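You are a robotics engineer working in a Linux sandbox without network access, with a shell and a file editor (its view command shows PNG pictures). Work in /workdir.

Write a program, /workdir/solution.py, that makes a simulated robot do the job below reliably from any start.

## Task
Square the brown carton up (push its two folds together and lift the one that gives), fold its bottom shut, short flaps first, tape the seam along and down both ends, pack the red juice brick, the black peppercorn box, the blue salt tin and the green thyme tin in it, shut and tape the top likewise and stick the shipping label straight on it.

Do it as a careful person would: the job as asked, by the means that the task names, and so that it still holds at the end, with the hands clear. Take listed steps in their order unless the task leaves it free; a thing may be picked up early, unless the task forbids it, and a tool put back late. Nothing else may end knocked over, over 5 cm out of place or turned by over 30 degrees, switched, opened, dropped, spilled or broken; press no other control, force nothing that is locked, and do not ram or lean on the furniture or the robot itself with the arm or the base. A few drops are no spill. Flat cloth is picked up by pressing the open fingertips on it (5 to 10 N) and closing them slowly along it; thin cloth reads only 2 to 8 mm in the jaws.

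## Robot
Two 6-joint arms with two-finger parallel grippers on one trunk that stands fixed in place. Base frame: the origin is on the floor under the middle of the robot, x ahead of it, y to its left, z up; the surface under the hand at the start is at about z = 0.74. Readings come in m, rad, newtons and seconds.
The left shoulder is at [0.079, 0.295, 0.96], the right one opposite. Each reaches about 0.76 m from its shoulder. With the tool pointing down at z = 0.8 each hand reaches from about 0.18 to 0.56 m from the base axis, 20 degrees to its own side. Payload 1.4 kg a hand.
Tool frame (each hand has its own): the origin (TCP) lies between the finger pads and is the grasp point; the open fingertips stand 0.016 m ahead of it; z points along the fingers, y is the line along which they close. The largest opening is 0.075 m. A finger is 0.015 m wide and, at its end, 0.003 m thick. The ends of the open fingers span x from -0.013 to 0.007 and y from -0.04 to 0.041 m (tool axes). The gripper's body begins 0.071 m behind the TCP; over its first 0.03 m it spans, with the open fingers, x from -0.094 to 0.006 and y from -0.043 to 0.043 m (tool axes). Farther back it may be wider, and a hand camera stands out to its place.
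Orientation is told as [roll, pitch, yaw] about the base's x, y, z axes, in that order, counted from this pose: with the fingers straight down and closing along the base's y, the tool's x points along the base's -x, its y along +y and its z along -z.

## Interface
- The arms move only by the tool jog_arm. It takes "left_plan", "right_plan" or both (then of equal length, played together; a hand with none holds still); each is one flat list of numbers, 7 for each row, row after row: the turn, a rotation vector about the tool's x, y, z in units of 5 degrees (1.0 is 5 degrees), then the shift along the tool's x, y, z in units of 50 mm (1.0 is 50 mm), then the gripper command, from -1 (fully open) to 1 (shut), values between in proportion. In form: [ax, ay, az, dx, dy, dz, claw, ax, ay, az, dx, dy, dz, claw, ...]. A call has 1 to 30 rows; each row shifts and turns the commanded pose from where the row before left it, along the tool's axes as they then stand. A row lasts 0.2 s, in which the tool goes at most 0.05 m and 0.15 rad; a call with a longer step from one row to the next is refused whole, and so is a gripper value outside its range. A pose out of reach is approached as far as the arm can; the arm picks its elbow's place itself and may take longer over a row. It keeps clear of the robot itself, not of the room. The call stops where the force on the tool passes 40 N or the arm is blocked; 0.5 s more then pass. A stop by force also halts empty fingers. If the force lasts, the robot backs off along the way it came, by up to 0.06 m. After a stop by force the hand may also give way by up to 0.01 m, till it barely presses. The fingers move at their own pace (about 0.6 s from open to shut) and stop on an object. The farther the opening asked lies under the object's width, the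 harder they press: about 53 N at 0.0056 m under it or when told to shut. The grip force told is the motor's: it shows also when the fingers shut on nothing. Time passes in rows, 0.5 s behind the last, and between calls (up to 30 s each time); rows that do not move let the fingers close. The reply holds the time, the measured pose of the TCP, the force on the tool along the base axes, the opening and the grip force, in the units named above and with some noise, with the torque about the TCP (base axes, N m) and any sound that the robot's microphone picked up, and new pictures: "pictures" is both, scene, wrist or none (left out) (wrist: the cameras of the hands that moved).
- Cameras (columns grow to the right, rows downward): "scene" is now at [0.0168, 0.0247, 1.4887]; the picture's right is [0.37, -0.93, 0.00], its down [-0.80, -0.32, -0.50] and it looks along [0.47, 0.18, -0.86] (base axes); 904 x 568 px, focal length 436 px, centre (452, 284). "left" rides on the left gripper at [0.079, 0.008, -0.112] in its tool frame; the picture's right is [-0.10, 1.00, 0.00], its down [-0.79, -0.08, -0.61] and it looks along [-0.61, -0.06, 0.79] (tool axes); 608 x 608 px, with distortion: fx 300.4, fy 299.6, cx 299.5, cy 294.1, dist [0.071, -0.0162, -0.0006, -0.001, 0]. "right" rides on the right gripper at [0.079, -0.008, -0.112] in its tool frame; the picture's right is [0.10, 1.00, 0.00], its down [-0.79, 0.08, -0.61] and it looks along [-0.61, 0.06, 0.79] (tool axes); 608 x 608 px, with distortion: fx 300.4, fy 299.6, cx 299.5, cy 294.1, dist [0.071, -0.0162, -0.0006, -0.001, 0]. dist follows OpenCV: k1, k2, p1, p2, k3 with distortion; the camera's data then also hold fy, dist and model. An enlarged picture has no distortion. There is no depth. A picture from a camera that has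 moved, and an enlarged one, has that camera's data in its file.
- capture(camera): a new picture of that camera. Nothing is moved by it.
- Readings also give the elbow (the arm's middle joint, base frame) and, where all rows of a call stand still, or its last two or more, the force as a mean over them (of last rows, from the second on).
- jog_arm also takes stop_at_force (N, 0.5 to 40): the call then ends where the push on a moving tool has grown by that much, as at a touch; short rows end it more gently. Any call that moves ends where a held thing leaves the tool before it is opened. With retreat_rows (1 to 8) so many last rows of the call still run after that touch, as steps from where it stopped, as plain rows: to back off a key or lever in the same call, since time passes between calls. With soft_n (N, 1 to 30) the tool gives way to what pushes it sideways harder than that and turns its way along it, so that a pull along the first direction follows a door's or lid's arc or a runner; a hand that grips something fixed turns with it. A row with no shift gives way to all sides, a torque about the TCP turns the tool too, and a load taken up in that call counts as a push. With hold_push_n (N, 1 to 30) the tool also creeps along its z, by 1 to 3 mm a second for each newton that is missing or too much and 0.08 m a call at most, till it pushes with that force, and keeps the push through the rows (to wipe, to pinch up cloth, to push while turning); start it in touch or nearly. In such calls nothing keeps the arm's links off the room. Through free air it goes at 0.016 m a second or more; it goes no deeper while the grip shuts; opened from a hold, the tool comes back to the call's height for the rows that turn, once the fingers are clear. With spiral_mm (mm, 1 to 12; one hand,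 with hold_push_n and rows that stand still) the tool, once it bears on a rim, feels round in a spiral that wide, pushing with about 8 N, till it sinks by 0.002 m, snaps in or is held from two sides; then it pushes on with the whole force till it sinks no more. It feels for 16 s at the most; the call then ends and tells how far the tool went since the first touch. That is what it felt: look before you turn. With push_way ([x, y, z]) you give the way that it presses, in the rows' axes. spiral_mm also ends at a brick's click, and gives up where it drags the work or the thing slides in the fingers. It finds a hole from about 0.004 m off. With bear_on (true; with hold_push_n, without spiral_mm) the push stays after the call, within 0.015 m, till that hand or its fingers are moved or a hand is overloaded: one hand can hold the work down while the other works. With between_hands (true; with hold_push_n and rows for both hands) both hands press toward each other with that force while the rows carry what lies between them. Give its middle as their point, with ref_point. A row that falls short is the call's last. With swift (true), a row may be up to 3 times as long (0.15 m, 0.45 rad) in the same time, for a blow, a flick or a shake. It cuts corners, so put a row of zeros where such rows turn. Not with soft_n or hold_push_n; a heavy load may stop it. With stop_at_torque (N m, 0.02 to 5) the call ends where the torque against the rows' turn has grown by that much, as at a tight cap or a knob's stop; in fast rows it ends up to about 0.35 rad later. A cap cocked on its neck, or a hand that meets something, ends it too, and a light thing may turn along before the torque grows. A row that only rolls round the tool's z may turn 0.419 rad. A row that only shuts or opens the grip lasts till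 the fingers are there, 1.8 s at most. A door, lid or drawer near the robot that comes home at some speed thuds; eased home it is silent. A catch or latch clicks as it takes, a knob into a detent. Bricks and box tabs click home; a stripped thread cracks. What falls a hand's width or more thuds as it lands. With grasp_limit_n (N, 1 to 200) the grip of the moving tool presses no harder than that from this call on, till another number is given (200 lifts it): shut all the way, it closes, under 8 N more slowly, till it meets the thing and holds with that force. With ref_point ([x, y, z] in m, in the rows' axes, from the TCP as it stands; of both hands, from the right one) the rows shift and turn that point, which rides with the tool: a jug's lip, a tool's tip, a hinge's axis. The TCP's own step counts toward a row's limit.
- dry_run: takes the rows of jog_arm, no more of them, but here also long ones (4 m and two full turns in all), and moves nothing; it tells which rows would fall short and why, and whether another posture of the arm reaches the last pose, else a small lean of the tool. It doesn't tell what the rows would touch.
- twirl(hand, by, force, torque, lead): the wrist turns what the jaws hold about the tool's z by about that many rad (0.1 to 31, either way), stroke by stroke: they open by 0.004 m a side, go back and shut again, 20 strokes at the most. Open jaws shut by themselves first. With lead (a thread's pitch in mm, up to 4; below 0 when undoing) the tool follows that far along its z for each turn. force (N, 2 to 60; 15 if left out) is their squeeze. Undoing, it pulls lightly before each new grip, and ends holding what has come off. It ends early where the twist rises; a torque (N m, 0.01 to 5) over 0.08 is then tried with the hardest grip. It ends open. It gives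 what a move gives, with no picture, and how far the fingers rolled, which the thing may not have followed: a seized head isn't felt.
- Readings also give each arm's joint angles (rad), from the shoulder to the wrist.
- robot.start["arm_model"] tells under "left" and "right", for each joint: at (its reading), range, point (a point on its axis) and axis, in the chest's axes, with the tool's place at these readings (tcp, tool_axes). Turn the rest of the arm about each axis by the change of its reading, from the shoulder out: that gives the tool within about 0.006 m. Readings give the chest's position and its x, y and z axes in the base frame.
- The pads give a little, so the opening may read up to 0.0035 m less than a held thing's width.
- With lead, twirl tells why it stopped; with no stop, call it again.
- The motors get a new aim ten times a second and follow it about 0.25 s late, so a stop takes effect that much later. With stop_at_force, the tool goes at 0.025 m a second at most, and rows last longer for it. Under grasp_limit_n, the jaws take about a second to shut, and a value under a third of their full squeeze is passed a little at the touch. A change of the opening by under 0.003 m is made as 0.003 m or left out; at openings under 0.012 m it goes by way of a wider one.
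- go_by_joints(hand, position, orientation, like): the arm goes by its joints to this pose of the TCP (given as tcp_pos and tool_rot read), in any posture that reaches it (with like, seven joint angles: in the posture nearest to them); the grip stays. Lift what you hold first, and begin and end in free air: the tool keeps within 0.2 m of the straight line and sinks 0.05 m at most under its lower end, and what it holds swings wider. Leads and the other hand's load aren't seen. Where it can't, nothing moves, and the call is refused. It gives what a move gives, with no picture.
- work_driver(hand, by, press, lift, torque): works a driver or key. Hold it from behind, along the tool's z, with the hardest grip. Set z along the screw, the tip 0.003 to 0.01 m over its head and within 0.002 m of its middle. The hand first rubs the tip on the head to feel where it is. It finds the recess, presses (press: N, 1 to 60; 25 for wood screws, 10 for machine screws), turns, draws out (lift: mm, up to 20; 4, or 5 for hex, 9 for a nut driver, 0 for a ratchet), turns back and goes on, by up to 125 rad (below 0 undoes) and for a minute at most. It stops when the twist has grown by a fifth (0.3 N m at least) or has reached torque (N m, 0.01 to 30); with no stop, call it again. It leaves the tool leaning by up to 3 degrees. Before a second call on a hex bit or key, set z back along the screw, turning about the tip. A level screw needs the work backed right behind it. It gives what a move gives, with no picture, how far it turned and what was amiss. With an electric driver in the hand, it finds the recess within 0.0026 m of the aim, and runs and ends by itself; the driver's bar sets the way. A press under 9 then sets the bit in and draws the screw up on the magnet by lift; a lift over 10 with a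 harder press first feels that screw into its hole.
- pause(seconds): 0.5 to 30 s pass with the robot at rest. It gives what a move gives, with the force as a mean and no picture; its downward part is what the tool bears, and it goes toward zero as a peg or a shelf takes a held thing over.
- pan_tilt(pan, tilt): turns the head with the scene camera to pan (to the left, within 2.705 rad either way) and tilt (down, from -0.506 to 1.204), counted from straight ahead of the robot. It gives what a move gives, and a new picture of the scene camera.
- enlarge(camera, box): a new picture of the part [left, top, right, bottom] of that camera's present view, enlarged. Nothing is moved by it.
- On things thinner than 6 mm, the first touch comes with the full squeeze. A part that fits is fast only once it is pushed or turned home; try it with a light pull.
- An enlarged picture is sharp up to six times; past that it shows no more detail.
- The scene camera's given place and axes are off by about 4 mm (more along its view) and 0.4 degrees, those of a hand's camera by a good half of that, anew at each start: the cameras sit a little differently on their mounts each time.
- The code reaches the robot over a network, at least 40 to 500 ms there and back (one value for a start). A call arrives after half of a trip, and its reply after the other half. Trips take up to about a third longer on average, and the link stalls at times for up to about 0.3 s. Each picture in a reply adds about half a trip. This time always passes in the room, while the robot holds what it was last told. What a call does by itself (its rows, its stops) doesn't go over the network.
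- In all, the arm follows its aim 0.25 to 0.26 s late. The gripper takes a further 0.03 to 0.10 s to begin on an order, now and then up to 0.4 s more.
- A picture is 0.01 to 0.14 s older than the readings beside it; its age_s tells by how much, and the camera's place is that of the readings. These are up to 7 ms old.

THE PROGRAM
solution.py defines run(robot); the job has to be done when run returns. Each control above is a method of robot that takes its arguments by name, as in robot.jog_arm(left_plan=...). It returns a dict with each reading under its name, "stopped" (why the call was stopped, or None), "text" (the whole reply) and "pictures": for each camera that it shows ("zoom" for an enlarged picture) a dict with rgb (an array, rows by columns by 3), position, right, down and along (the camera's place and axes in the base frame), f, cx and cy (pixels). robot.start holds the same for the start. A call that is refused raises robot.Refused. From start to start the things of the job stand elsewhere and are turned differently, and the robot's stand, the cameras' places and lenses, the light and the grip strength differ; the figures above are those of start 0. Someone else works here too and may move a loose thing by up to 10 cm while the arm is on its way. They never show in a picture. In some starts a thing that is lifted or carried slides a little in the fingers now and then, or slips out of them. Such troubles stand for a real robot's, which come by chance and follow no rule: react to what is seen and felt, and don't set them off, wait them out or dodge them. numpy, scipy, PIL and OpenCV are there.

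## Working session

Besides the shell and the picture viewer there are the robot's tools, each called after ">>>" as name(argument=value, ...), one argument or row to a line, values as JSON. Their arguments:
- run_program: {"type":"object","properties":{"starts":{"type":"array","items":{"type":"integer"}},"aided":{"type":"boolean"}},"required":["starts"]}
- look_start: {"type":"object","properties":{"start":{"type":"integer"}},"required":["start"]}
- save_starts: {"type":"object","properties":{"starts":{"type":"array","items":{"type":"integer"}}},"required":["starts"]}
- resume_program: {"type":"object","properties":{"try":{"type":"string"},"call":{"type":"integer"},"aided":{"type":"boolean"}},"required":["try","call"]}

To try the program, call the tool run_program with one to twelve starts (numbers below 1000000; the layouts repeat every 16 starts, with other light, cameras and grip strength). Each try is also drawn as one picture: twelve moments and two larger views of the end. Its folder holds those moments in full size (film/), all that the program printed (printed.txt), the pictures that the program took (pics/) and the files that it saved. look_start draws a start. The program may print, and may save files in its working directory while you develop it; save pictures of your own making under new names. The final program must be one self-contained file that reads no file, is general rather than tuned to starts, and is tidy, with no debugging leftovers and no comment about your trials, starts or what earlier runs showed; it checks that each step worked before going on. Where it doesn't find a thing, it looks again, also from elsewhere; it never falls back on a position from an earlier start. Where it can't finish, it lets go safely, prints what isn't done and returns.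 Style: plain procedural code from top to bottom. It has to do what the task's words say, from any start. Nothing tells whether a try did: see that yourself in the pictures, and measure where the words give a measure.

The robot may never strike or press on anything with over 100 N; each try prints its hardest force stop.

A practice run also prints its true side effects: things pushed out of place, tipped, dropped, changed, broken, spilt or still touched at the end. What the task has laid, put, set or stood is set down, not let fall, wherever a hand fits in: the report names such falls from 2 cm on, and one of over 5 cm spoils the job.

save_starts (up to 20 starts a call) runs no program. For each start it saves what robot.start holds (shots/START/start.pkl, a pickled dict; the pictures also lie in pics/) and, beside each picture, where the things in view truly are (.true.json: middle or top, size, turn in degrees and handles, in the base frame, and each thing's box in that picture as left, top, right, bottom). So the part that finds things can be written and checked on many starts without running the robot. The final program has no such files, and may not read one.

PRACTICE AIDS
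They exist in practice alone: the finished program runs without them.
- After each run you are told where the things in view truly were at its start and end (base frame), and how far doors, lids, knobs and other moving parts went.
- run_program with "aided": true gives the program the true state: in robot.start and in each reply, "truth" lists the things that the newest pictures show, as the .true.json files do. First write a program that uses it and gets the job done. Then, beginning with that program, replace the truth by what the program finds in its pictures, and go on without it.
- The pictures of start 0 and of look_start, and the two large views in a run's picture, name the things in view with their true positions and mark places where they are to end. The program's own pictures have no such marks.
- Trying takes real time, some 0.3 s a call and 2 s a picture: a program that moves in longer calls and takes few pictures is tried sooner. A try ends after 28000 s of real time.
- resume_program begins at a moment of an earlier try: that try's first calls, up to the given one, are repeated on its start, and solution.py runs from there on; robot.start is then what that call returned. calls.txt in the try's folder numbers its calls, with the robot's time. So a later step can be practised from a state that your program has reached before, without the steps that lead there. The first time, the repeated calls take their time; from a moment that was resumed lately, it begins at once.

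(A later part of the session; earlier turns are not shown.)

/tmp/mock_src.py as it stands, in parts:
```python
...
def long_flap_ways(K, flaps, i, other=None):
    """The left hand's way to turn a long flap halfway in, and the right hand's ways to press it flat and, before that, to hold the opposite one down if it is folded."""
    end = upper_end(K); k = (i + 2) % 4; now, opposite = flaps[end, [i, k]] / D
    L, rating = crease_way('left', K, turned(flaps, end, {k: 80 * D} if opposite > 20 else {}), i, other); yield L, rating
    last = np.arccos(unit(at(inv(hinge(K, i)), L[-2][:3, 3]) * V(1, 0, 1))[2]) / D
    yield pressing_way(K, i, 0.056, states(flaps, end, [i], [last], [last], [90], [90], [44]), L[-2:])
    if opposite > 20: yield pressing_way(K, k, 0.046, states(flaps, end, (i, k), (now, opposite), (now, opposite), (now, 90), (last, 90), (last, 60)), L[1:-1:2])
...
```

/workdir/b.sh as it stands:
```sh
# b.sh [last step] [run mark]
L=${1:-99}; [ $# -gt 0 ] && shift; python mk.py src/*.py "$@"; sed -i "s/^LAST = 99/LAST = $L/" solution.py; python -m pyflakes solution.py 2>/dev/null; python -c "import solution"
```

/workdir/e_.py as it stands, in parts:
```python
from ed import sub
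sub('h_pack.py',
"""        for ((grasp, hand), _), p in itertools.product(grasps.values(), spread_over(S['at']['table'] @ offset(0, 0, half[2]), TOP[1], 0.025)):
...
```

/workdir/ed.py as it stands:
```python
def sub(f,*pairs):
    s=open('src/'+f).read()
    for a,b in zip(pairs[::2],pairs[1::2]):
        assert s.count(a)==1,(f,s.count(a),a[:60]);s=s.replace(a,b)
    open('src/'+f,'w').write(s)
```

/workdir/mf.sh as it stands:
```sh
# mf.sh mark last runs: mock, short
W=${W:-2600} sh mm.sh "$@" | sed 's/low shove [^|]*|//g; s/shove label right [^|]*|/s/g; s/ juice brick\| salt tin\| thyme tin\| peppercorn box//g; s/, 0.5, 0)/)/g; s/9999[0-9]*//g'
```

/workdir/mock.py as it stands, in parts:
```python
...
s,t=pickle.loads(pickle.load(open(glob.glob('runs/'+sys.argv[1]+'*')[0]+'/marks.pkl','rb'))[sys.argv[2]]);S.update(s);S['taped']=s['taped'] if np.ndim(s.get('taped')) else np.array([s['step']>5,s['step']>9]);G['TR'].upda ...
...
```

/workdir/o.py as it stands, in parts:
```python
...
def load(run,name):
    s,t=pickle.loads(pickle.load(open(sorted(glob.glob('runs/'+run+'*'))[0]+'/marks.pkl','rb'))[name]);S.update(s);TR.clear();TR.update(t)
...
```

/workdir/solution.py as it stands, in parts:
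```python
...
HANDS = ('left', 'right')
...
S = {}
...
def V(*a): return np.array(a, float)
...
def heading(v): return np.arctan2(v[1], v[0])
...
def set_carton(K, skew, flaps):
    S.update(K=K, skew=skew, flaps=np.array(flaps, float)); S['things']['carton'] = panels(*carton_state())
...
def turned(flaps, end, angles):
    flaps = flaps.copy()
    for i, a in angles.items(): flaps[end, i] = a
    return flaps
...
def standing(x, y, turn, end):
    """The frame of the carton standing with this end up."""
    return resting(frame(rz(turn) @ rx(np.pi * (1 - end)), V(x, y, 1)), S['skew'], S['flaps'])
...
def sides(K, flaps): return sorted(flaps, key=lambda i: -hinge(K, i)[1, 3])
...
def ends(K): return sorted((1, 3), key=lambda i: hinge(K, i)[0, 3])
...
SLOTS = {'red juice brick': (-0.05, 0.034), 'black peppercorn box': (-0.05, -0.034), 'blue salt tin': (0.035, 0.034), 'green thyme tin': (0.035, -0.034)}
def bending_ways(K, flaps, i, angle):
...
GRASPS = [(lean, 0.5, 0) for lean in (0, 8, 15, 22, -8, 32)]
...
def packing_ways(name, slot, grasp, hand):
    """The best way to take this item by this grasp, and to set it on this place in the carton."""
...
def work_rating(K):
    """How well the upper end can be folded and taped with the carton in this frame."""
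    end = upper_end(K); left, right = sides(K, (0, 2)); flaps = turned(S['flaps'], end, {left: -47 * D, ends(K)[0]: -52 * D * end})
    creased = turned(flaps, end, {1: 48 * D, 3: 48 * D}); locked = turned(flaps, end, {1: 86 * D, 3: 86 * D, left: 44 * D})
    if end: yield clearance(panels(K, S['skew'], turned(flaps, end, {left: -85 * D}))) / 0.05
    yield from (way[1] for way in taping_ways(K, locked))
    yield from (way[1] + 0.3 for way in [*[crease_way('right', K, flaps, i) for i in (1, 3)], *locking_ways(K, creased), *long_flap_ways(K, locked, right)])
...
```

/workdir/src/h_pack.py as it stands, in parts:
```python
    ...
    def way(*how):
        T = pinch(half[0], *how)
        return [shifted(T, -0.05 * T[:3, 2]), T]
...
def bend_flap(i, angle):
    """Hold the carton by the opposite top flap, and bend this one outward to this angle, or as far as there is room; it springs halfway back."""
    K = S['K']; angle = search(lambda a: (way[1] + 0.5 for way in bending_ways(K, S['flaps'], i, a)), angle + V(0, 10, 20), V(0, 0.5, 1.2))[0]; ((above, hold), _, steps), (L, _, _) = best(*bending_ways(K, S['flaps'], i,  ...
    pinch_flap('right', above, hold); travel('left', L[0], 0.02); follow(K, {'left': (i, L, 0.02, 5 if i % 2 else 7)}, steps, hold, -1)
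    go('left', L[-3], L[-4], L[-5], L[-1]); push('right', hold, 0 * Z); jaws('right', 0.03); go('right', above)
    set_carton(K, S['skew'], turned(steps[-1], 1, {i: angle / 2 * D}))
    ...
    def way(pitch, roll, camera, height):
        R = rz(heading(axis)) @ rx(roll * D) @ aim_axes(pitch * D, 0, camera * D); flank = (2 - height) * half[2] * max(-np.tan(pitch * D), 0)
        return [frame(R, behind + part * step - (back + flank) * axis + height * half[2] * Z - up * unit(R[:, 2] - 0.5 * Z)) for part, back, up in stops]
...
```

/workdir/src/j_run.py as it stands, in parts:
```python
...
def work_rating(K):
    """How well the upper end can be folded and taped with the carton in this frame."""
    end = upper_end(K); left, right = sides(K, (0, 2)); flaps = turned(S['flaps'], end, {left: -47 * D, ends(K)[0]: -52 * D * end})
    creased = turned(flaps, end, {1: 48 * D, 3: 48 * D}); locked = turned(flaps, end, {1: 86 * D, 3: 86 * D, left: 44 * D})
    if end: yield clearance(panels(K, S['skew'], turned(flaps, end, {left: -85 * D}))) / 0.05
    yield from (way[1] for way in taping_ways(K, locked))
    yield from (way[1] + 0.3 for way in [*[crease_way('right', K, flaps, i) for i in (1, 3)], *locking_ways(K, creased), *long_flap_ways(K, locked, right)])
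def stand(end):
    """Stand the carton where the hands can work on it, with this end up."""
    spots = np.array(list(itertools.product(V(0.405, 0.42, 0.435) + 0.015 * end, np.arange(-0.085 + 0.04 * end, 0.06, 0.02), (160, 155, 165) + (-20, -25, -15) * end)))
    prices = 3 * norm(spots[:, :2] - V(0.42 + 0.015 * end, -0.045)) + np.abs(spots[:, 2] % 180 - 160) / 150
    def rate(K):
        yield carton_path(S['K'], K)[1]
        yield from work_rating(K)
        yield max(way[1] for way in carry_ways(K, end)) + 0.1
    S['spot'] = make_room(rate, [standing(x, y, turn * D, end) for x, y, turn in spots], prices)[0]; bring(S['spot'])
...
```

```bash
cd /workdir && sed -n 1,22p mock.py | cut -c1-220; cat > t1.py <<'EOF'
import pickle,numpy as np
import solution as s
from solution import *
s.P=print
S.update(pickle.loads(pickle.load(open('/tmp/mark_120_start200_s7.pkl','rb')))[0]); s.joints=lambda h:S['aim'][h]
K=S['K'];print(K[:3,3],heading(K[:3,0])/D,np.round(S['flaps']/D),S['at']['table'][:3,3],heading(S['at']['table'][:3,0])/D)
i=sides(K,(0,2))[0]
for a in (-85,-75,-65): print(a,[round(w[1],2) for w in bending_ways(K,S['flaps'],i,a)])
EOF
python t1.py
```

```text
# mock.py run mark [last]: run the job from a mark with a perfect robot and no pictures
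import sys,pickle,glob,re,time,numpy as np
from scipy.spatial.transform import Rotation as Rot
src=''.join(open(f).read() for f in sorted(glob.glob('src/*.py')))
src=re.sub(r"(?m)^( +)if (?!min\(r\[1\]).*: raise Failed\(.*$",r'\1pass',src)
G={'__name__':'sol'};exec(compile(src,'sol','exec'),G);S=G['S'];open('/tmp/mock_src.py','w').write(src)
s,t=pickle.loads(pickle.load(open(glob.glob('runs/'+sys.argv[1]+'*')[0]+'/marks.pkl','rb'))[sys.argv[2]]);S.update(s);S['taped']=s['taped'] if np.ndim(s.get('taped')) else np.array([s['step']>5,s['step']>9]);G['TR'].upda
for k,v in dict(apart=0.005,missed=[],busy=[]).items(): S.setdefault(k,v)
import os
LAY=os.environ.get('LAY') or {'111_start82':'2'}.get(sys.argv[1])
def put(n,x,y,t): G['set_thing'](n,G['frame'](G['rz'](t*np.pi/180),np.array([x,y,S['at'][n][2,3]])))
if LAY=='2': put('leaflet',0.478,-0.514,-46)
if LAY=='8':
    for n,p in zip(G['ITEMS'],((0.416,-0.086,83),(0.529,-0.017,0),(0.366,-0.004,0),(0.42,0.149,-50))): put(n,*p)
V=len(sys.argv)>4;T0=[time.time()]
def P(*a):
    l=' '.join(map(str,a))
    if l.startswith('  chose'):
        if not V: return
    elif not re.match(('BEGIN|'*V+'TROUBLE|FAILED|UNREACH|DONE|  (opening|gun spot|move|tip|spot|item|shove|feeder|slot)'),l): return
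    print(l.replace('np.float64','')[:170]+(' [%.0fs]'%(time.time()-T0[0]) if l[0] in 'BD' else ''),flush=True)
class Mock:
[ 0.435  -0.045   0.7948] 155.0 [[90. 90. 90. 90.]
 [ 0.  0.  0.  0.]] [ 0.3446 -0.338   0.74  ] -44.77207471190619
  chose right [1, 120, np.float64(0.09), 1] 0.012 {}
  chose left [(-10, -20), -45, 0.02, 90] -0.0043 {'table': ((-0.004), 9), 'arm': ((0.005), 0)}
-85 [np.float64(1.0), np.float64(-0.54)]
  chose right [1, 120, np.float64(0.09), 1] 0.012 {}
  chose left [(-10, -20), -45, 0.02, 90] -0.0021 {'table': ((-0.002), 9), 'arm': ((0.005), 0)}
-75 [np.float64(1.0), np.float64(-0.27)]
  chose right [1, 120, np.float64(0.09), 1] 0.012 {}
  chose left [(-10, -20), -45, 0.02, 90] 0.0018 {'table': ((0.002), 9), 'arm': ((0.005), 0)}
-65 [np.float64(1.0), np.float64(0.23)]
```

```bash
cd /workdir && cat > t1.py <<'EOF'
import pickle,numpy as np
import solution as s
from solution import *
s.P=lambda *a:None
S.update(pickle.loads(pickle.load(open('/tmp/mark_120_start200_s7.pkl','rb')))[0]); s.joints=lambda h:S['aim'][h]
F0=S['flaps'].copy();S['packed']={};S['blocked']=[]
r2=lambda v:[round(float(x),2) for x in v]
for x,y,t in ((0.435,-0.045,155),(0.435,-0.065,155),(0.42,-0.065,155),(0.42,-0.045,155),(0.435,-0.065,160),(0.435,-0.085,155),(0.42,-0.045,150),(0.435,-0.045,150)):
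    K=standing(x,y,t*D,1);set_carton(K,S['skew'],F0);i=sides(K,(0,2))[0]
    print(x,y,t,'work',r2(work_rating(K)),'bend',[r2([w[1] for w in bending_ways(K,F0,i,a)])[1] for a in (-85,-75,-65)])
    for a in (-42,-32):
        set_carton(K,S['skew'],turned(F0,1,{i:a*D,ends(K)[0]:-55*D}))
        print('     ',a,[(n[:3],r2([max(list(packing_ways(n,V(*SLOTS[n],0),g,h))[1][1] for g in GRASPS[:4]) for h in HANDS])) for n in SLOTS],flush=True)
EOF
time python t1.py
```

```text
0.435 -0.045 155 work [0.5, 1.0, 1.0, 1.0, 1.17, 1.3, 1.3, 1.3, 0.99, 1.3, 1.3, 1.3, 1.3] bend [-0.54, -0.27, 0.23]
      -42 [('red', [0.9, 1.0]), ('bla', [1.0, 1.0]), ('blu', [0.98, 0.98]), ('gre', [0.97, 0.97])]
      -32 [('red', [0.9, 1.0]), ('bla', [1.0, 0.98]), ('blu', [0.98, 0.98]), ('gre', [0.97, 0.97])]
0.435 -0.065 155 work [0.78, 1.0, 1.0, 0.72, 1.17, 1.3, 1.3, 1.3, 1.07, 1.3, 1.3, 1.3, 1.3] bend [1.0, 1.0, 1.0]
      -42 [('red', [0.9, 1.0]), ('bla', [1.0, 1.0]), ('blu', [0.9, 0.98]), ('gre', [0.97, 0.97])]
      -32 [('red', [0.9, 1.0]), ('bla', [1.0, 1.0]), ('blu', [0.9, 0.98]), ('gre', [0.97, 0.97])]
0.42 -0.065 155 work [0.99, -0.02, 1.0, 1.0, 1.14, 1.3, 1.3, 1.3, 0.85, 1.3, 1.2, 1.3, 0.98] bend [1.0, 1.0, 1.0]
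      -42 [('red', [0.9, 1.0]), ('bla', [1.0, 1.0]), ('blu', [0.98, 0.98]), ('gre', [0.97, 0.97])]
      -32 [('red', [0.89, 1.0]), ('bla', [1.0, 1.0]), ('blu', [0.98, 0.98]), ('gre', [0.97, 0.97])]
0.42 -0.045 155 work [0.71, -0.02, 1.0, 1.0, 1.14, 1.3, 1.3, 1.3, 0.85, 1.3, 1.2, 1.3, 0.86] bend [0.85, 1.0, 1.0]
      -42 [('red', [0.9, 1.0]), ('bla', [1.0, 1.0]), ('blu', [0.98, 0.98]), ('gre', [0.97, 0.97])]
      -32 [('red', [0.9, 1.0]), ('bla', [1.0, 0.93]), ('blu', [0.98, 0.98]), ('gre', [0.97, 0.97])]
0.435 -0.065 160 work [0.72, 1.0, 1.0, 1.0, 0.89, 1.3, 1.3, 1.3, 1.01, 1.3, 1.3, 1.3, 1.18] bend [1.0, 1.0, 1.0]
      -42 [('red', [0.9, 1.0]), ('bla', [1.0, 1.0]), ('blu', [0.84, 0.98]), ('gre', [0.97, 0.97])]
      -32 [('red', [0.89, 1.0]), ('bla', [1.0, 1.0]), ('blu', [0.84, 0.98]), ('gre', [0.97, 0.97])]
0.435 -0.085 155 work [1.07, 1.0, 1.0, 0.72, 1.02, 1.3, 1.3, 1.3, 1.16, 1.3, 1.3, 1.3, 1.3] bend [1.0, 1.0, 1.0]
      -42 [('red', [0.74, 1.0]), ('bla', [1.0, 1.0]), ('blu', [0.5, 0.98]), ('gre', [0.97, 0.97])]
      -32 [('red', [0.7, 1.0]), ('bla', [1.0, 1.0]), ('blu', [0.55, 0.98]), ('gre', [0.97, 0.97])]
0.42 -0.045 150 work [0.81, -0.14, 1.0, 1.0, 1.11, 1.3, 1.3, 1.3, 0.48, 1.27, 1.3, 1.3, 1.3] bend [-1.15, -0.87, -0.36]
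      -42 [('red', [0.9, 1.0]), ('bla', [1.0, 1.0]), ('blu', [0.98, 0.98]), ('gre', [0.97, 0.97])]
      -32 [('red', [0.9, 1.0]), ('bla', [1.0, 0.77]), ('blu', [0.98, 0.98]), ('gre', [0.97, 0.97])]
0.435 -0.045 150 work [0.6, 0.85, 1.0, 0.72, 1.17, 1.3, 1.3, 1.3, -0.4, 1.3, 1.3, 1.3, 1.3] bend [-2.54, -2.26, -1.76]
      -42 [('red', [0.9, 1.0]), ('bla', [1.0, 0.95]), ('blu', [0.98, 0.98]), ('gre', [0.97, 0.97])]
      -32 [('red', [0.9, 1.0]), ('bla', [1.0, 0.82]), ('blu', [0.98, 0.98]), ('gre', [0.97, 0.97])]
real	2m0.277s
user	1m49.215s
sys	0m10.922s
```

```bash
cd /workdir && cat > e1.py <<'EOF'
from ed import sub
sub('h_pack.py', "angle + V(0, 10, 20), V(0, 0.5, 1.2))", "angle + V(0, 10, 20), V(0, 0.25, 0.5))")
sub('j_run.py',
"*long_flap_ways(K, locked, right)])\n", "*long_flap_ways(K, locked, right)])\n    if end: yield from (way[1] + 0.5 for way in bending_ways(K, S['flaps'], left, -85))\n",
"np.arange(-0.085 + 0.04 * end, 0.06, 0.02)", "np.arange(-0.085 + 0.02 * end, 0.06, 0.02)",
"np.abs(spots[:, 2] % 180 - 160) / 150", "np.abs(spots[:, 2] % 180 - 160) / 150 + 0.1 * end * (spots[:, 1] < -0.05)")
EOF
python e1.py && sh b.sh && (FROM=s6 sh mf.sh s1 99 120_start200 120_start210; sh mf.sh s1 99 120_start192 120_start203)
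```

```text
120_start200:  shove carton right [-0.045 0.021 0.] 1.0| low tip_over [1.0, 0.2, 0.4]| tip [0.34 0.] 0.18769128833133442| move left [0.435 -0.065 0.795] 160 0.54| slot red [-0.05 0.034 0.] 0.84 right (0) 1| slot black [-0.05 -0.034 0.] 0.91 left (15) 0.66| slot blue [0.035 0.034 0.] 0.74 right (22) 0.98| slot green [0.035 -0.034 0.] 0.51 right (15) 0.55| spot [0.405 0.025 0.795]| s s sDONE [74s]|
120_start210:  low tip_over [1.3, 0.2, 0.9]| tip [0.43 -0.02] 0.1| move left [0.45 -0.045 0.795] 160 0.9| slot red [-0.05 0.034 0.] 0.54 right (0) 1| slot black [-0.05 -0.034 0.] 0.91 right (15) 0.38| item black right [0.258 -0.147] [0.365 -0.5] (22) 1| slot blue [0.02 0.034 0.] 0.29 right (15) 0.75| slot green [0.035 -0.034 0.] 0.55 right (15) 0.55| spot [0.372 -0.177 0.795]|DONE [46s]|
120_start192:  feeder [0. 0. 0.] opening [0.48 -0.08] 8| item black left [0.488 0.367] [0.586 0.355] (40, -1, 0) 1| opening [0.48 -0.08] 8 0.99 []| gun spot [0.536 -0.472] 6 0.6 ready -69.6| opening spot [0.48 -0.08] 8 0.99| item red left [0.367 0.167] [0.486 0.305] (0) 0.97| item green right [0.449 0.179] [0.437 -0.42] (32) 1| move left [0.405 0.035 0.868] 160 1.0| gun spot [0.264 -0.411] 46 0.85 ready 1.0| tip [0.37 0.02] 1| move left [0.435 -0.045 0.795] 160 0.54| slot red [-0.05 0.034 0.] 0.84 left (8) 0.9| slot black [-0.05 -0.034 0.] 0.91 left (22) 0.04| item black left [0.586 0.355] [0.511 0.355] (22) 1| slot blue [0.035 0.034 0.] 0.61 left (22) 0.74| slot green [0.035 -0.034 0.] 0.51 right (15) 0.55|DONE [188s]|
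120_start203:  feeder [0. 0. 0.] opening [0.48 -0.03] 8| opening [0.48 -0.03] 8 1 []| gun spot [0.61 -0.399] 15 0.6 ready -69.4| opening spot [0.48 -0.03] 8 1| move left [0.405 -0.025 0.868] 155 1.0| gun spot [0.336 -0.355] 31 1 ready 1.0| tip [0.43 0.02] 0.7454004301449211| move left [0.45 -0.025 0.795] 160 0.9| slot red [-0.05 0.034 0.] 0.84 left (22) 0.6| slot black [-0.05 -0.034 0.] 0.8 left (8) 0.81| slot blue [0.035 0.034 0.] 0.98 left (15) 0.98| slot green [0.035 -0.034 0.] 0.51 left (15) 0.58|DONE [110s]|
```

>>> run_program(
  starts=[242,248,249,258,264,265,274,280,281,241,244,246],
  aided=true,
)

```text
start 242: the program ran to its end; ended at 443 s after 270 calls; force stops 0; side effects: none; picture: runs/122_start242/film.png
truly, at the start (base frame, m): brown carton middle [0.368, -0.245, 0.742], turned -166.0 degrees; red juice brick middle [0.421, -0.031, 0.758], turned -65.0 degrees; brown carton inside top [0.357, -0.199, 0.818], turned -166.0 degrees; black peppercorn box middle [0.576, -0.088, 0.755], turned -53.0 degrees; blue salt tin middle [0.504, -0.12, 0.76], turned 34.0 degrees; green thyme tin middle [0.653, -0.038, 0.759], turned 104.0 degrees; shipping label middle [0.627, -0.218, 0.815], turned -128.0 degrees; brown carton back wall middle [0.222, -0.28, 0.751], turned to 178.0 degrees (shut 90.0, open 0.0); brown carton back top flap middle [0.243, -0.369, 0.751], turned to 0.0 degrees (shut 90.0, open 0.0); brown carton back bottom flap middle [0.2, -0.191, 0.751], turned to 0.0 degrees (shut 90.0, open 0.0); brown carton right bottom flap middle [0.172, -0.202, 0.744], turned to -0.0 degrees (shut 90.0, open 0.0); brown carton left wall middle [0.397, -0.238, 0.748], turned to 2.0 degrees (shut 90.0, open 0.0);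 brown carton front top flap middle [0.389, -0.334, 0.742], turned to 0.0 degrees (shut 90.0, open 0.0); brown carton front bottom flap middle [0.346, -0.156, 0.742], turned to 0.0 degrees (shut 90.0, open 0.0); brown carton left top flap middle [0.417, -0.323, 0.748], turned to 0.0 degrees (shut 90.0, open 0.0); brown carton left bottom flap middle [0.376, -0.153, 0.748], turned to 0.0 degrees (shut 90.0, open 0.0)
truly, at the end (base frame, m): brown carton middle [0.368, -0.245, 0.742], turned -166.0 degrees; red juice brick middle [0.326, -0.527, 0.758], turned 105.0 degrees; brown carton inside top [0.357, -0.199, 0.818], turned -166.0 degrees; black peppercorn box middle [0.617, -0.018, 0.755], turned -57.0 degrees; blue salt tin middle [0.272, -0.759, 0.76], turned 8.0 degrees; green thyme tin middle [0.069, -0.592, 0.759], turned 34.0 degrees; shipping label middle [0.666, -0.21, 0.815], turned -128.0 degrees; brown carton back top flap middle [0.243, -0.369, 0.751], turned to 0.0 degrees (shut 90.0, open 0.0); brown carton front top flap middle [0.389, -0.334, 0.742], turned to 0.0 degrees (shut 90.0, open 0.0); brown carton back wall middle [0.222, -0.28, 0.751], turned to 178.0 degrees (shut 90.0, open 0.0); brown carton left top flap middle [0.417, -0.323, 0.748], turned to 0.0 degrees (shut 90.0, open 0.0); brown carton left wall middle [0.397, -0.238, 0.748], turned to 2.0 degrees (shut 90.0, open 0.0); red tape gun middle [0.162, -0.557, 0.769], turned -44.0 degrees; leaflet middle [0.54, -0.584, 0.873], turned -138.0 degrees
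truly, parts that move: brown carton back wall turns from 90 (shut) to 0 (open) degrees: 178 at the start, 178 to 178 on the way, 178 at the end; brown carton back top flap turns from 90 (shut) to 0 (open) degrees: 0 at the start, 0 to 0 on the way, 0 at the end; brown carton back bottom flap turns from 90 (shut) to 0 (open) degrees: 0 at the start, 0 to 0 on the way, 0 at the end; brown carton right bottom flap turns from 90 (shut) to 0 (open) degrees: -0 at the start, -0 to -0 on the way, -0 at the end; brown carton left wall turns from 90 (shut) to 0 (open) degrees: 2 at the start, 2 to 2 on the way, 2 at the end; brown carton front top flap turns from 90 (shut) to 0 (open) degrees: 0 at the start, 0 to 0 on the way, 0 at the end; brown carton front bottom flap turns from 90 (shut) to 0 (open) degrees: 0 at the start, 0 to 0 on the way, 0 at the end; brown carton left top flap turns from 90 (shut) to 0 (open) degrees: 0 at the start, 0 to 0 on the way, 0 at the end
Stopped, as the black peppercorn box is not in the hand. Not done: making room, squaring the carton up, standing it bottom up, folding the bottom, taping the bottom, turning the carton over, packing, folding the top, taping the top, putting the gun back, putting the feeder back, sticking the label on.

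start 248: the program ran to its end; ended at 2332 s after 1409 calls; force stops 0; side effects: none; picture: runs/122_start248/film.png
truly, at the start (base frame, m): brown carton middle [0.251, -0.18, 0.742], turned -135.0 degrees; red juice brick middle [0.415, -0.086, 0.758], turned 83.0 degrees; brown carton inside top [0.218, -0.147, 0.818], turned -135.0 degrees; black peppercorn box middle [0.42, 0.15, 0.755], turned -49.0 degrees; blue salt tin middle [0.529, -0.017, 0.76], turned 35.0 degrees; green thyme tin middle [0.366, -0.004, 0.759], turned -91.0 degrees; shipping label middle [0.495, -0.142, 0.815], turned -135.0 degrees; brown carton left top flap middle [0.334, -0.221, 0.748], turned to 0.0 degrees (shut 90.0, open 0.0); brown carton front top flap middle [0.316, -0.245, 0.742], turned to 0.0 degrees (shut 90.0, open 0.0); brown carton left wall middle [0.272, -0.159, 0.748], turned to 2.0 degrees (shut 90.0, open 0.0); brown carton left bottom flap middle [0.21, -0.097, 0.748], turned to 0.0 degrees (shut 90.0, open 0.0); brown carton back top flap middle [0.21, -0.351, 0.751], turned to 0.0 degrees (shut 90.0, open 0.0); label feeder middle [0.513, -0.16, 0.777], turned -135.0 degrees; brown carton front bottom flap middle [0.186, -0.116, 0.742], turned to 0.0 degrees (shut 90.0, open 0.0); brown carton back wall middle [0.145, -0.286, 0.751], turned to 178.0 degrees (shut 90.0, open 0.0); brown carton back bottom flap middle [0.08, -0.222, 0.751], turned to 0.0 degrees (shut 90.0, open 0.0)
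truly, at the end (base frame, m): brown carton middle [0.478, 0.112, 0.795], turned -27.0 degrees; brown carton inside top [0.443, 0.044, 0.748], turned -27.0 degrees; black peppercorn box middle [0.382, 0.036, 0.762], turned -27.0 degrees; shipping label middle [0.466, 0.068, 0.85], turned -113.0 degrees; leaflet middle [0.477, -0.565, 0.873], turned -131.0 degrees
truly, parts that move: brown carton left top flap turns from 90 (shut) to 0 (open) degrees: 0 at the start, -110.6 to 105.4 on the way, 89.9 at the end; brown carton front top flap turns from 90 (shut) to 0 (open) degrees: 0 at the start, -93.8 to 90.3 on the way, 90.2 at the end; brown carton left wall turns from 90 (shut) to 0 (open) degrees: 2 at the start, 2 to 135 on the way, 89.8 at the end; brown carton left bottom flap turns from 90 (shut) to 0 (open) degrees: 0 at the start, -4.5 to 98.1 on the way, 89.7 at the end; brown carton back top flap turns from 90 (shut) to 0 (open) degrees: 0 at the start, -2.4 to 90.3 on the way, 90.2 at the end; brown carton front bottom flap turns from 90 (shut) to 0 (open) degrees: 0 at the start, -1.7 to 90.3 on the way, 90 at the end; brown carton back wall turns from 90 (shut) to 0 (open) degrees: 178 at the start, 45 to 178 on the way, 90.2 at the end; brown carton back bottom flap turns from 90 (shut) to 0 (open) degrees: 0 at the start, -88.7 to 90.3 on the way, 90 at the end

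start 249: the program ran to its end; ended at 2358 s after 1322 calls; force stops 1, the hardest at 40 N; side effects: none; picture: runs/122_start249/film.png
truly, at the start (base frame, m): brown carton middle [0.251, -0.18, 0.742], turned -135.0 degrees; red juice brick middle [0.53, 0.056, 0.758], turned -106.0 degrees; brown carton inside top [0.218, -0.147, 0.818], turned -135.0 degrees; black peppercorn box middle [0.285, 0.013, 0.755], turned 167.0 degrees; blue salt tin middle [0.408, 0.167, 0.76], turned 38.0 degrees; green thyme tin middle [0.431, -0.234, 0.759], turned 127.0 degrees; shipping label middle [0.495, -0.142, 0.815], turned -135.0 degrees; brown carton left top flap middle [0.334, -0.221, 0.748], turned to 0.0 degrees (shut 90.0, open 0.0); brown carton front top flap middle [0.316, -0.245, 0.742], turned to 0.0 degrees (shut 90.0, open 0.0); brown carton left wall middle [0.272, -0.159, 0.748], turned to 2.0 degrees (shut 90.0, open 0.0); label feeder middle [0.513, -0.16, 0.777], turned -135.0 degrees; brown carton left bottom flap middle [0.21, -0.097, 0.748], turned to 0.0 degrees (shut 90.0, open 0.0); brown carton back top flap middle [0.21, -0.351, 0.751], turned to 0.0 degrees (shut 90.0, open 0.0); brown carton front bottom flap middle [0.186, -0.116, 0.742], turned to 0.0 degrees (shut 90.0, open 0.0); brown carton back wall middle [0.145, -0.286, 0.751], turned to 178.0 degrees (shut 90.0, open 0.0); leaflet middle [0.455, -0.533, 0.873], turned -135.0 degrees
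truly, at the end (base frame, m): brown carton middle [0.482, 0.13, 0.795], turned -33.0 degrees; red juice brick middle [0.41, 0.116, 0.765], turned 150.0 degrees; brown carton inside top [0.44, 0.066, 0.748], turned -33.0 degrees; black peppercorn box middle [0.381, 0.061, 0.762], turned 149.0 degrees; blue salt tin middle [0.472, 0.08, 0.766], turned -38.0 degrees; shipping label middle [0.466, 0.082, 0.85], turned -122.0 degrees; leaflet middle [0.459, -0.537, 0.873], turned -136.0 degrees
truly, parts that move: brown carton left top flap turns from 90 (shut) to 0 (open) degrees: 0 at the start, -111 to 102.1 on the way, 89.9 at the end; brown carton front top flap turns from 90 (shut) to 0 (open) degrees: 0 at the start, -91.5 to 90.3 on the way, 90.2 at the end; brown carton left wall turns from 90 (shut) to 0 (open) degrees: 2 at the start, 2 to 135 on the way, 87.4 at the end; brown carton left bottom flap turns from 90 (shut) to 0 (open) degrees: 0 at the start, 0 to 91.9 on the way, 89.7 at the end; brown carton back top flap turns from 90 (shut) to 0 (open) degrees: 0 at the start, -1.4 to 90.3 on the way, 90.2 at the end; brown carton front bottom flap turns from 90 (shut) to 0 (open) degrees: 0 at the start, -6.4 to 90.3 on the way, 90 at the end; brown carton back wall turns from 90 (shut) to 0 (open) degrees: 178 at the start, 45 to 178 on the way, 92.6 at the end; brown carton back bottom flap turns from 90 (shut) to 0 (open) degrees: 0 at the start, -90.9 to 90.3 on the way, 90 at the end

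start 258: the program ran to its end; ended at 248 s after 186 calls; force stops 0; side effects: none; picture: runs/122_start258/film.png
truly, at the start (base frame, m): brown carton middle [0.368, -0.245, 0.742], turned -166.0 degrees; red juice brick middle [0.421, -0.031, 0.758], turned -65.0 degrees; brown carton inside top [0.357, -0.199, 0.818], turned -166.0 degrees; black peppercorn box middle [0.576, -0.089, 0.755], turned -54.0 degrees; blue salt tin middle [0.504, -0.121, 0.76], turned 34.0 degrees; green thyme tin middle [0.653, -0.038, 0.759], turned 104.0 degrees; shipping label middle [0.627, -0.218, 0.815], turned -128.0 degrees; brown carton front bottom flap middle [0.346, -0.156, 0.742], turned to 0.0 degrees (shut 90.0, open 0.0); brown carton left bottom flap middle [0.376, -0.153, 0.748], turned to 0.0 degrees (shut 90.0, open 0.0); brown carton back top flap middle [0.243, -0.369, 0.751], turned to 0.0 degrees (shut 90.0, open 0.0); brown carton back wall middle [0.222, -0.28, 0.751], turned to 178.0 degrees (shut 90.0, open 0.0); brown carton back bottom flap middle [0.2, -0.191, 0.751], turned to 0.0 degrees (shut 90.0, open 0.0); brown carton front top flap middle [0.389, -0.334, 0.742], turned to 0.0 degrees (shut 90.0, open 0.0); brown carton left top flap middle [0.417, -0.323, 0.748], turned to 0.0 degrees (shut 90.0, open 0.0); brown carton left wall middle [0.397, -0.238, 0.748], turned to 2.0 degrees (shut 90.0, open 0.0); brown carton right bottom flap middle [0.172, -0.202, 0.744], turned to -0.0 degrees (shut 90.0, open 0.0)
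truly, at the end (base frame, m): red juice brick middle [0.421, -0.031, 0.758], turned -65.0 degrees; brown carton inside top [0.357, -0.199, 0.818], turned -166.0 degrees; black peppercorn box middle [0.576, -0.089, 0.755], turned -54.0 degrees; blue salt tin middle [0.504, -0.121, 0.76], turned 34.0 degrees; green thyme tin middle [0.653, -0.038, 0.759], turned 104.0 degrees; shipping label middle [0.671, -0.242, 0.815], turned -131.0 degrees; brown carton back top flap middle [0.243, -0.369, 0.751], turned to 0.0 degrees (shut 90.0, open 0.0); brown carton front top flap middle [0.389, -0.334, 0.742], turned to 0.0 degrees (shut 90.0, open 0.0); brown carton back wall middle [0.222, -0.28, 0.751], turned to 178.0 degrees (shut 90.0, open 0.0); brown carton left top flap middle [0.417, -0.323, 0.748], turned to 0.0 degrees (shut 90.0, open 0.0); brown carton left wall middle [0.397, -0.238, 0.748], turned to 2.0 degrees (shut 90.0, open 0.0); leaflet middle [0.539, -0.583, 0.873], turned -138.0 degrees; red tape gun middle [0.162, -0.557, 0.769], turned -44.0 degrees
truly, parts that move: brown carton front bottom flap turns from 90 (shut) to 0 (open) degrees: 0 at the start, 0 to 0 on the way, 0 at the end; brown carton left bottom flap turns from 90 (shut) to 0 (open) degrees: 0 at the start, 0 to 0 on the way, 0 at the end; brown carton back top flap turns from 90 (shut) to 0 (open) degrees: 0 at the start, 0 to 0 on the way, 0 at the end; brown carton back wall turns from 90 (shut) to 0 (open) degrees: 178 at the start, 178 to 178 on the way, 178 at the end; brown carton back bottom flap turns from 90 (shut) to 0 (open) degrees: 0 at the start, 0 to 0 on the way, 0 at the end; brown carton front top flap turns from 90 (shut) to 0 (open) degrees: 0 at the start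, 0 to 0 on the way, 0 at the end; brown carton left top flap turns from 90 (shut) to 0 (open) degrees: 0 at the start, 0 to 0 on the way, 0 at the end; brown carton left wall turns from 90 (shut) to 0 (open) degrees: 2 at the start, 2 to 2 on the way, 2 at the end
Stopped, as the label's feeder does not slide. Not done: making room, squaring the carton up, standing it bottom up, folding the bottom, taping the bottom, turning the carton over, packing, folding the top, taping the top, putting the gun back, putting the feeder back, sticking the label on.

start 264: the program ran to its end; ended at 1240 s after 714 calls; force stops 0; side effects: kc pepper on the floor; picture: runs/122_start264/film.png
truly, at the start (base frame, m): brown carton middle [0.251, -0.18, 0.742], turned -135.0 degrees; red juice brick middle [0.415, -0.086, 0.758], turned 83.0 degrees; brown carton inside top [0.218, -0.147, 0.818], turned -135.0 degrees; black peppercorn box middle [0.42, 0.15, 0.755], turned -49.0 degrees; blue salt tin middle [0.529, -0.017, 0.76], turned 35.0 degrees; green thyme tin middle [0.366, -0.004, 0.759], turned -91.0 degrees; shipping label middle [0.495, -0.142, 0.815], turned -135.0 degrees; brown carton left top flap middle [0.334, -0.221, 0.748], turned to 0.0 degrees (shut 90.0, open 0.0); brown carton front top flap middle [0.316, -0.245, 0.742], turned to 0.0 degrees (shut 90.0, open 0.0); brown carton left wall middle [0.272, -0.159, 0.748], turned to 2.0 degrees (shut 90.0, open 0.0); brown carton back top flap middle [0.21, -0.351, 0.751], turned to 0.0 degrees (shut 90.0, open 0.0); brown carton left bottom flap middle [0.21, -0.097, 0.748], turned to 0.0 degrees (shut 90.0, open 0.0); label feeder middle [0.513, -0.16, 0.777], turned -135.0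 degrees; brown carton back wall middle [0.145, -0.286, 0.751], turned to 178.0 degrees (shut 90.0, open 0.0); brown carton front bottom flap middle [0.186, -0.116, 0.742], turned to 0.0 degrees (shut 90.0, open 0.0); leaflet middle [0.455, -0.533, 0.873], turned -135.0 degrees
truly, at the end (base frame, m): brown carton middle [0.436, 0.052, 0.743], turned -56.0 degrees; red juice brick middle [0.188, -0.533, 0.758], turned -27.0 degrees; brown carton inside top [0.398, 0.027, 0.82], turned -56.0 degrees; black peppercorn box middle [0.422, 0.15, 0.015], turned 144.0 degrees; blue salt tin middle [0.289, -0.778, 0.76], turned -9.0 degrees; green thyme tin middle [0.202, -0.692, 0.759], turned -161.0 degrees; shipping label middle [0.311, -0.456, 0.815], turned -133.0 degrees; label feeder middle [0.33, -0.473, 0.777], turned -133.0 degrees; leaflet middle [0.47, -0.567, 0.873], turned -137.0 degrees; brown carton back bottom flap middle [0.435, -0.08, 0.88], turned to -50.4 degrees (shut 90.0, open 0.0)
truly, parts that move: brown carton left top flap turns from 90 (shut) to 0 (open) degrees: 0 at the start, -1.2 to 0.4 on the way, -1.2 at the end; brown carton front top flap turns from 90 (shut) to 0 (open) degrees: 0 at the start, 0 to 1.4 on the way, 1.3 at the end; brown carton left wall turns from 90 (shut) to 0 (open) degrees: 2 at the start, 2 to 101.1 on the way, 43.3 at the end; brown carton back top flap turns from 90 (shut) to 0 (open) degrees: 0 at the start, -0.8 to 0.5 on the way, -0.4 at the end; brown carton left bottom flap turns from 90 (shut) to 0 (open) degrees: 0 at the start, 0 to 18.4 on the way, 6.1 at the end; brown carton back wall turns from 90 (shut) to 0 (open) degrees: 178 at the start, 78.9 to 178 on the way, 136.7 at the end; brown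 carton front bottom flap turns from 90 (shut) to 0 (open) degrees: 0 at the start, -4.9 to 0 on the way, -2.7 at the end; brown carton back bottom flap turns from 90 (shut) to 0 (open) degrees: 0 at the start, -90.1 to 0.5 on the way, -50.4 at the end
Stopped, as the black peppercorn box is not to be seen. Not done: squaring the carton up, standing it bottom up, folding the bottom, taping the bottom, turning the carton over, packing, folding the top, taping the top, putting the gun back, putting the feeder back, sticking the label on.

start 265: the program ran to its end; ended at 2481 s after 1257 calls; force stops 0; side effects: none; picture: runs/122_start265/film.png
truly, at the start (base frame, m): brown carton middle [0.251, -0.18, 0.742], turned -135.0 degrees; red juice brick middle [0.53, 0.056, 0.758], turned -106.0 degrees; brown carton inside top [0.218, -0.147, 0.818], turned -135.0 degrees; black peppercorn box middle [0.285, 0.013, 0.755], turned 167.0 degrees; blue salt tin middle [0.408, 0.167, 0.76], turned 38.0 degrees; green thyme tin middle [0.431, -0.234, 0.759], turned 127.0 degrees; shipping label middle [0.495, -0.142, 0.815], turned -135.0 degrees; brown carton left bottom flap middle [0.21, -0.097, 0.748], turned to 0.0 degrees (shut 90.0, open 0.0); brown carton front bottom flap middle [0.186, -0.116, 0.742], turned to 0.0 degrees (shut 90.0, open 0.0); brown carton left wall middle [0.272, -0.159, 0.748], turned to 2.0 degrees (shut 90.0, open 0.0); brown carton front top flap middle [0.316, -0.245, 0.742], turned to 0.0 degrees (shut 90.0, open 0.0); brown carton back top flap middle [0.21, -0.351, 0.751], turned to 0.0 degrees (shut 90.0, open 0.0); brown carton left top flap middle [0.334, -0.221, 0.748], turned to 0.0 degrees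 (shut 90.0, open 0.0); brown carton back wall middle [0.145, -0.286, 0.751], turned to 178.0 degrees (shut 90.0, open 0.0); brown carton back bottom flap middle [0.08, -0.222, 0.751], turned to 0.0 degrees (shut 90.0, open 0.0); label feeder middle [0.513, -0.16, 0.777], turned -135.0 degrees
truly, at the end (base frame, m): brown carton middle [0.488, 0.094, 0.795], turned -34.0 degrees; black peppercorn box middle [0.376, 0.037, 0.762], turned 145.0 degrees; green thyme tin middle [0.448, -0.01, 0.765], turned 118.0 degrees; shipping label middle [0.476, 0.049, 0.851], turned -119.0 degrees; leaflet middle [0.479, -0.55, 0.873], turned -142.0 degrees
truly, parts that move: brown carton left bottom flap turns from 90 (shut) to 0 (open) degrees: 0 at the start, 0 to 90.8 on the way, 89.7 at the end; brown carton front bottom flap turns from 90 (shut) to 0 (open) degrees: 0 at the start, -7.8 to 90.3 on the way, 90 at the end; brown carton left wall turns from 90 (shut) to 0 (open) degrees: 2 at the start, 2 to 135 on the way, 89.8 at the end; brown carton front top flap turns from 90 (shut) to 0 (open) degrees: 0 at the start, -93.8 to 90.3 on the way, 90.2 at the end; brown carton back top flap turns from 90 (shut) to 0 (open) degrees: 0 at the start, -0.8 to 90.3 on the way, 90.2 at the end; brown carton left top flap turns from 90 (shut) to 0 (open) degrees: 0 at the start, -107.9 to 104.5 on the way, 89.9 at the end; brown carton back wall turns from 90 (shut) to 0 (open) degrees: 178 at the start, 45 to 178 on the way, 90.2 at the end; brown carton back bottom flap turns from 90 (shut) to 0 (open) degrees: 0 at the start, -88.1 to 90.3 on the way, 90 at the end

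start 274: the program ran to its end; ended at 1984 s after 1105 calls; force stops 0; side effects: none; picture: runs/122_start274/film.png
truly, at the start (base frame, m): brown carton middle [0.368, -0.245, 0.742], turned -166.0 degrees; red juice brick middle [0.421, -0.031, 0.758], turned -65.0 degrees; brown carton inside top [0.357, -0.199, 0.818], turned -166.0 degrees; black peppercorn box middle [0.576, -0.089, 0.755], turned -54.0 degrees; blue salt tin middle [0.504, -0.121, 0.76], turned 34.0 degrees; green thyme tin middle [0.653, -0.038, 0.759], turned 104.0 degrees; shipping label middle [0.627, -0.218, 0.815], turned -128.0 degrees; brown carton back wall middle [0.222, -0.28, 0.751], turned to 178.0 degrees (shut 90.0, open 0.0); brown carton left wall middle [0.397, -0.238, 0.748], turned to 2.0 degrees (shut 90.0, open 0.0); brown carton back bottom flap middle [0.2, -0.191, 0.751], turned to 0.0 degrees (shut 90.0, open 0.0); brown carton front bottom flap middle [0.346, -0.156, 0.742], turned to 0.0 degrees (shut 90.0, open 0.0); brown carton back top flap middle [0.243, -0.369, 0.751], turned to 0.0 degrees (shut 90.0, open 0.0); brown carton left bottom flap middle [0.376, -0.153, 0.748], turned to 0.0 degrees (shut 90.0, open 0.0); brown carton front top flap middle [0.389, -0.334, 0.742], turned to 0.0 degrees (shut 90.0, open 0.0); brown carton left top flap middle [0.417, -0.323, 0.748], turned to 0.0 degrees (shut 90.0, open 0.0); brown carton right bottom flap middle [0.172, -0.202, 0.744], turned to -0.0 degrees (shut 90.0, open 0.0)
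truly, at the end (base frame, m): brown carton middle [0.466, -0.089, 0.795], turned -38.0 degrees; brown carton inside top [0.418, -0.149, 0.748], turned -38.0 degrees; blue salt tin middle [0.464, -0.152, 0.767], turned -29.0 degrees; shipping label middle [0.45, -0.136, 0.85], turned -128.0 degrees; brown carton back top flap middle [0.399, -0.184, 0.848], turned to 90.2 degrees (shut 90.0, open 0.0); brown carton right top flap middle [0.473, -0.195, 0.844], turned to 89.9 degrees (shut 90.0, open 0.0); brown carton back wall middle [0.375, -0.213, 0.795], turned to 92.6 degrees (shut 90.0, open 0.0); brown carton left top flap middle [0.367, -0.107, 0.844], turned to 89.9 degrees (shut 90.0, open 0.0); brown carton front top flap middle [0.442, -0.119, 0.848], turned to 90.2 degrees (shut 90.0, open 0.0); brown carton right wall middle [0.504, -0.218, 0.795], turned to 87.4 degrees (shut 90.0, open 0.0); leaflet middle [0.539, -0.583, 0.873], turned -138.0 degrees; red tape gun middle [0.159, -0.558, 0.769], turned -43.0 degrees
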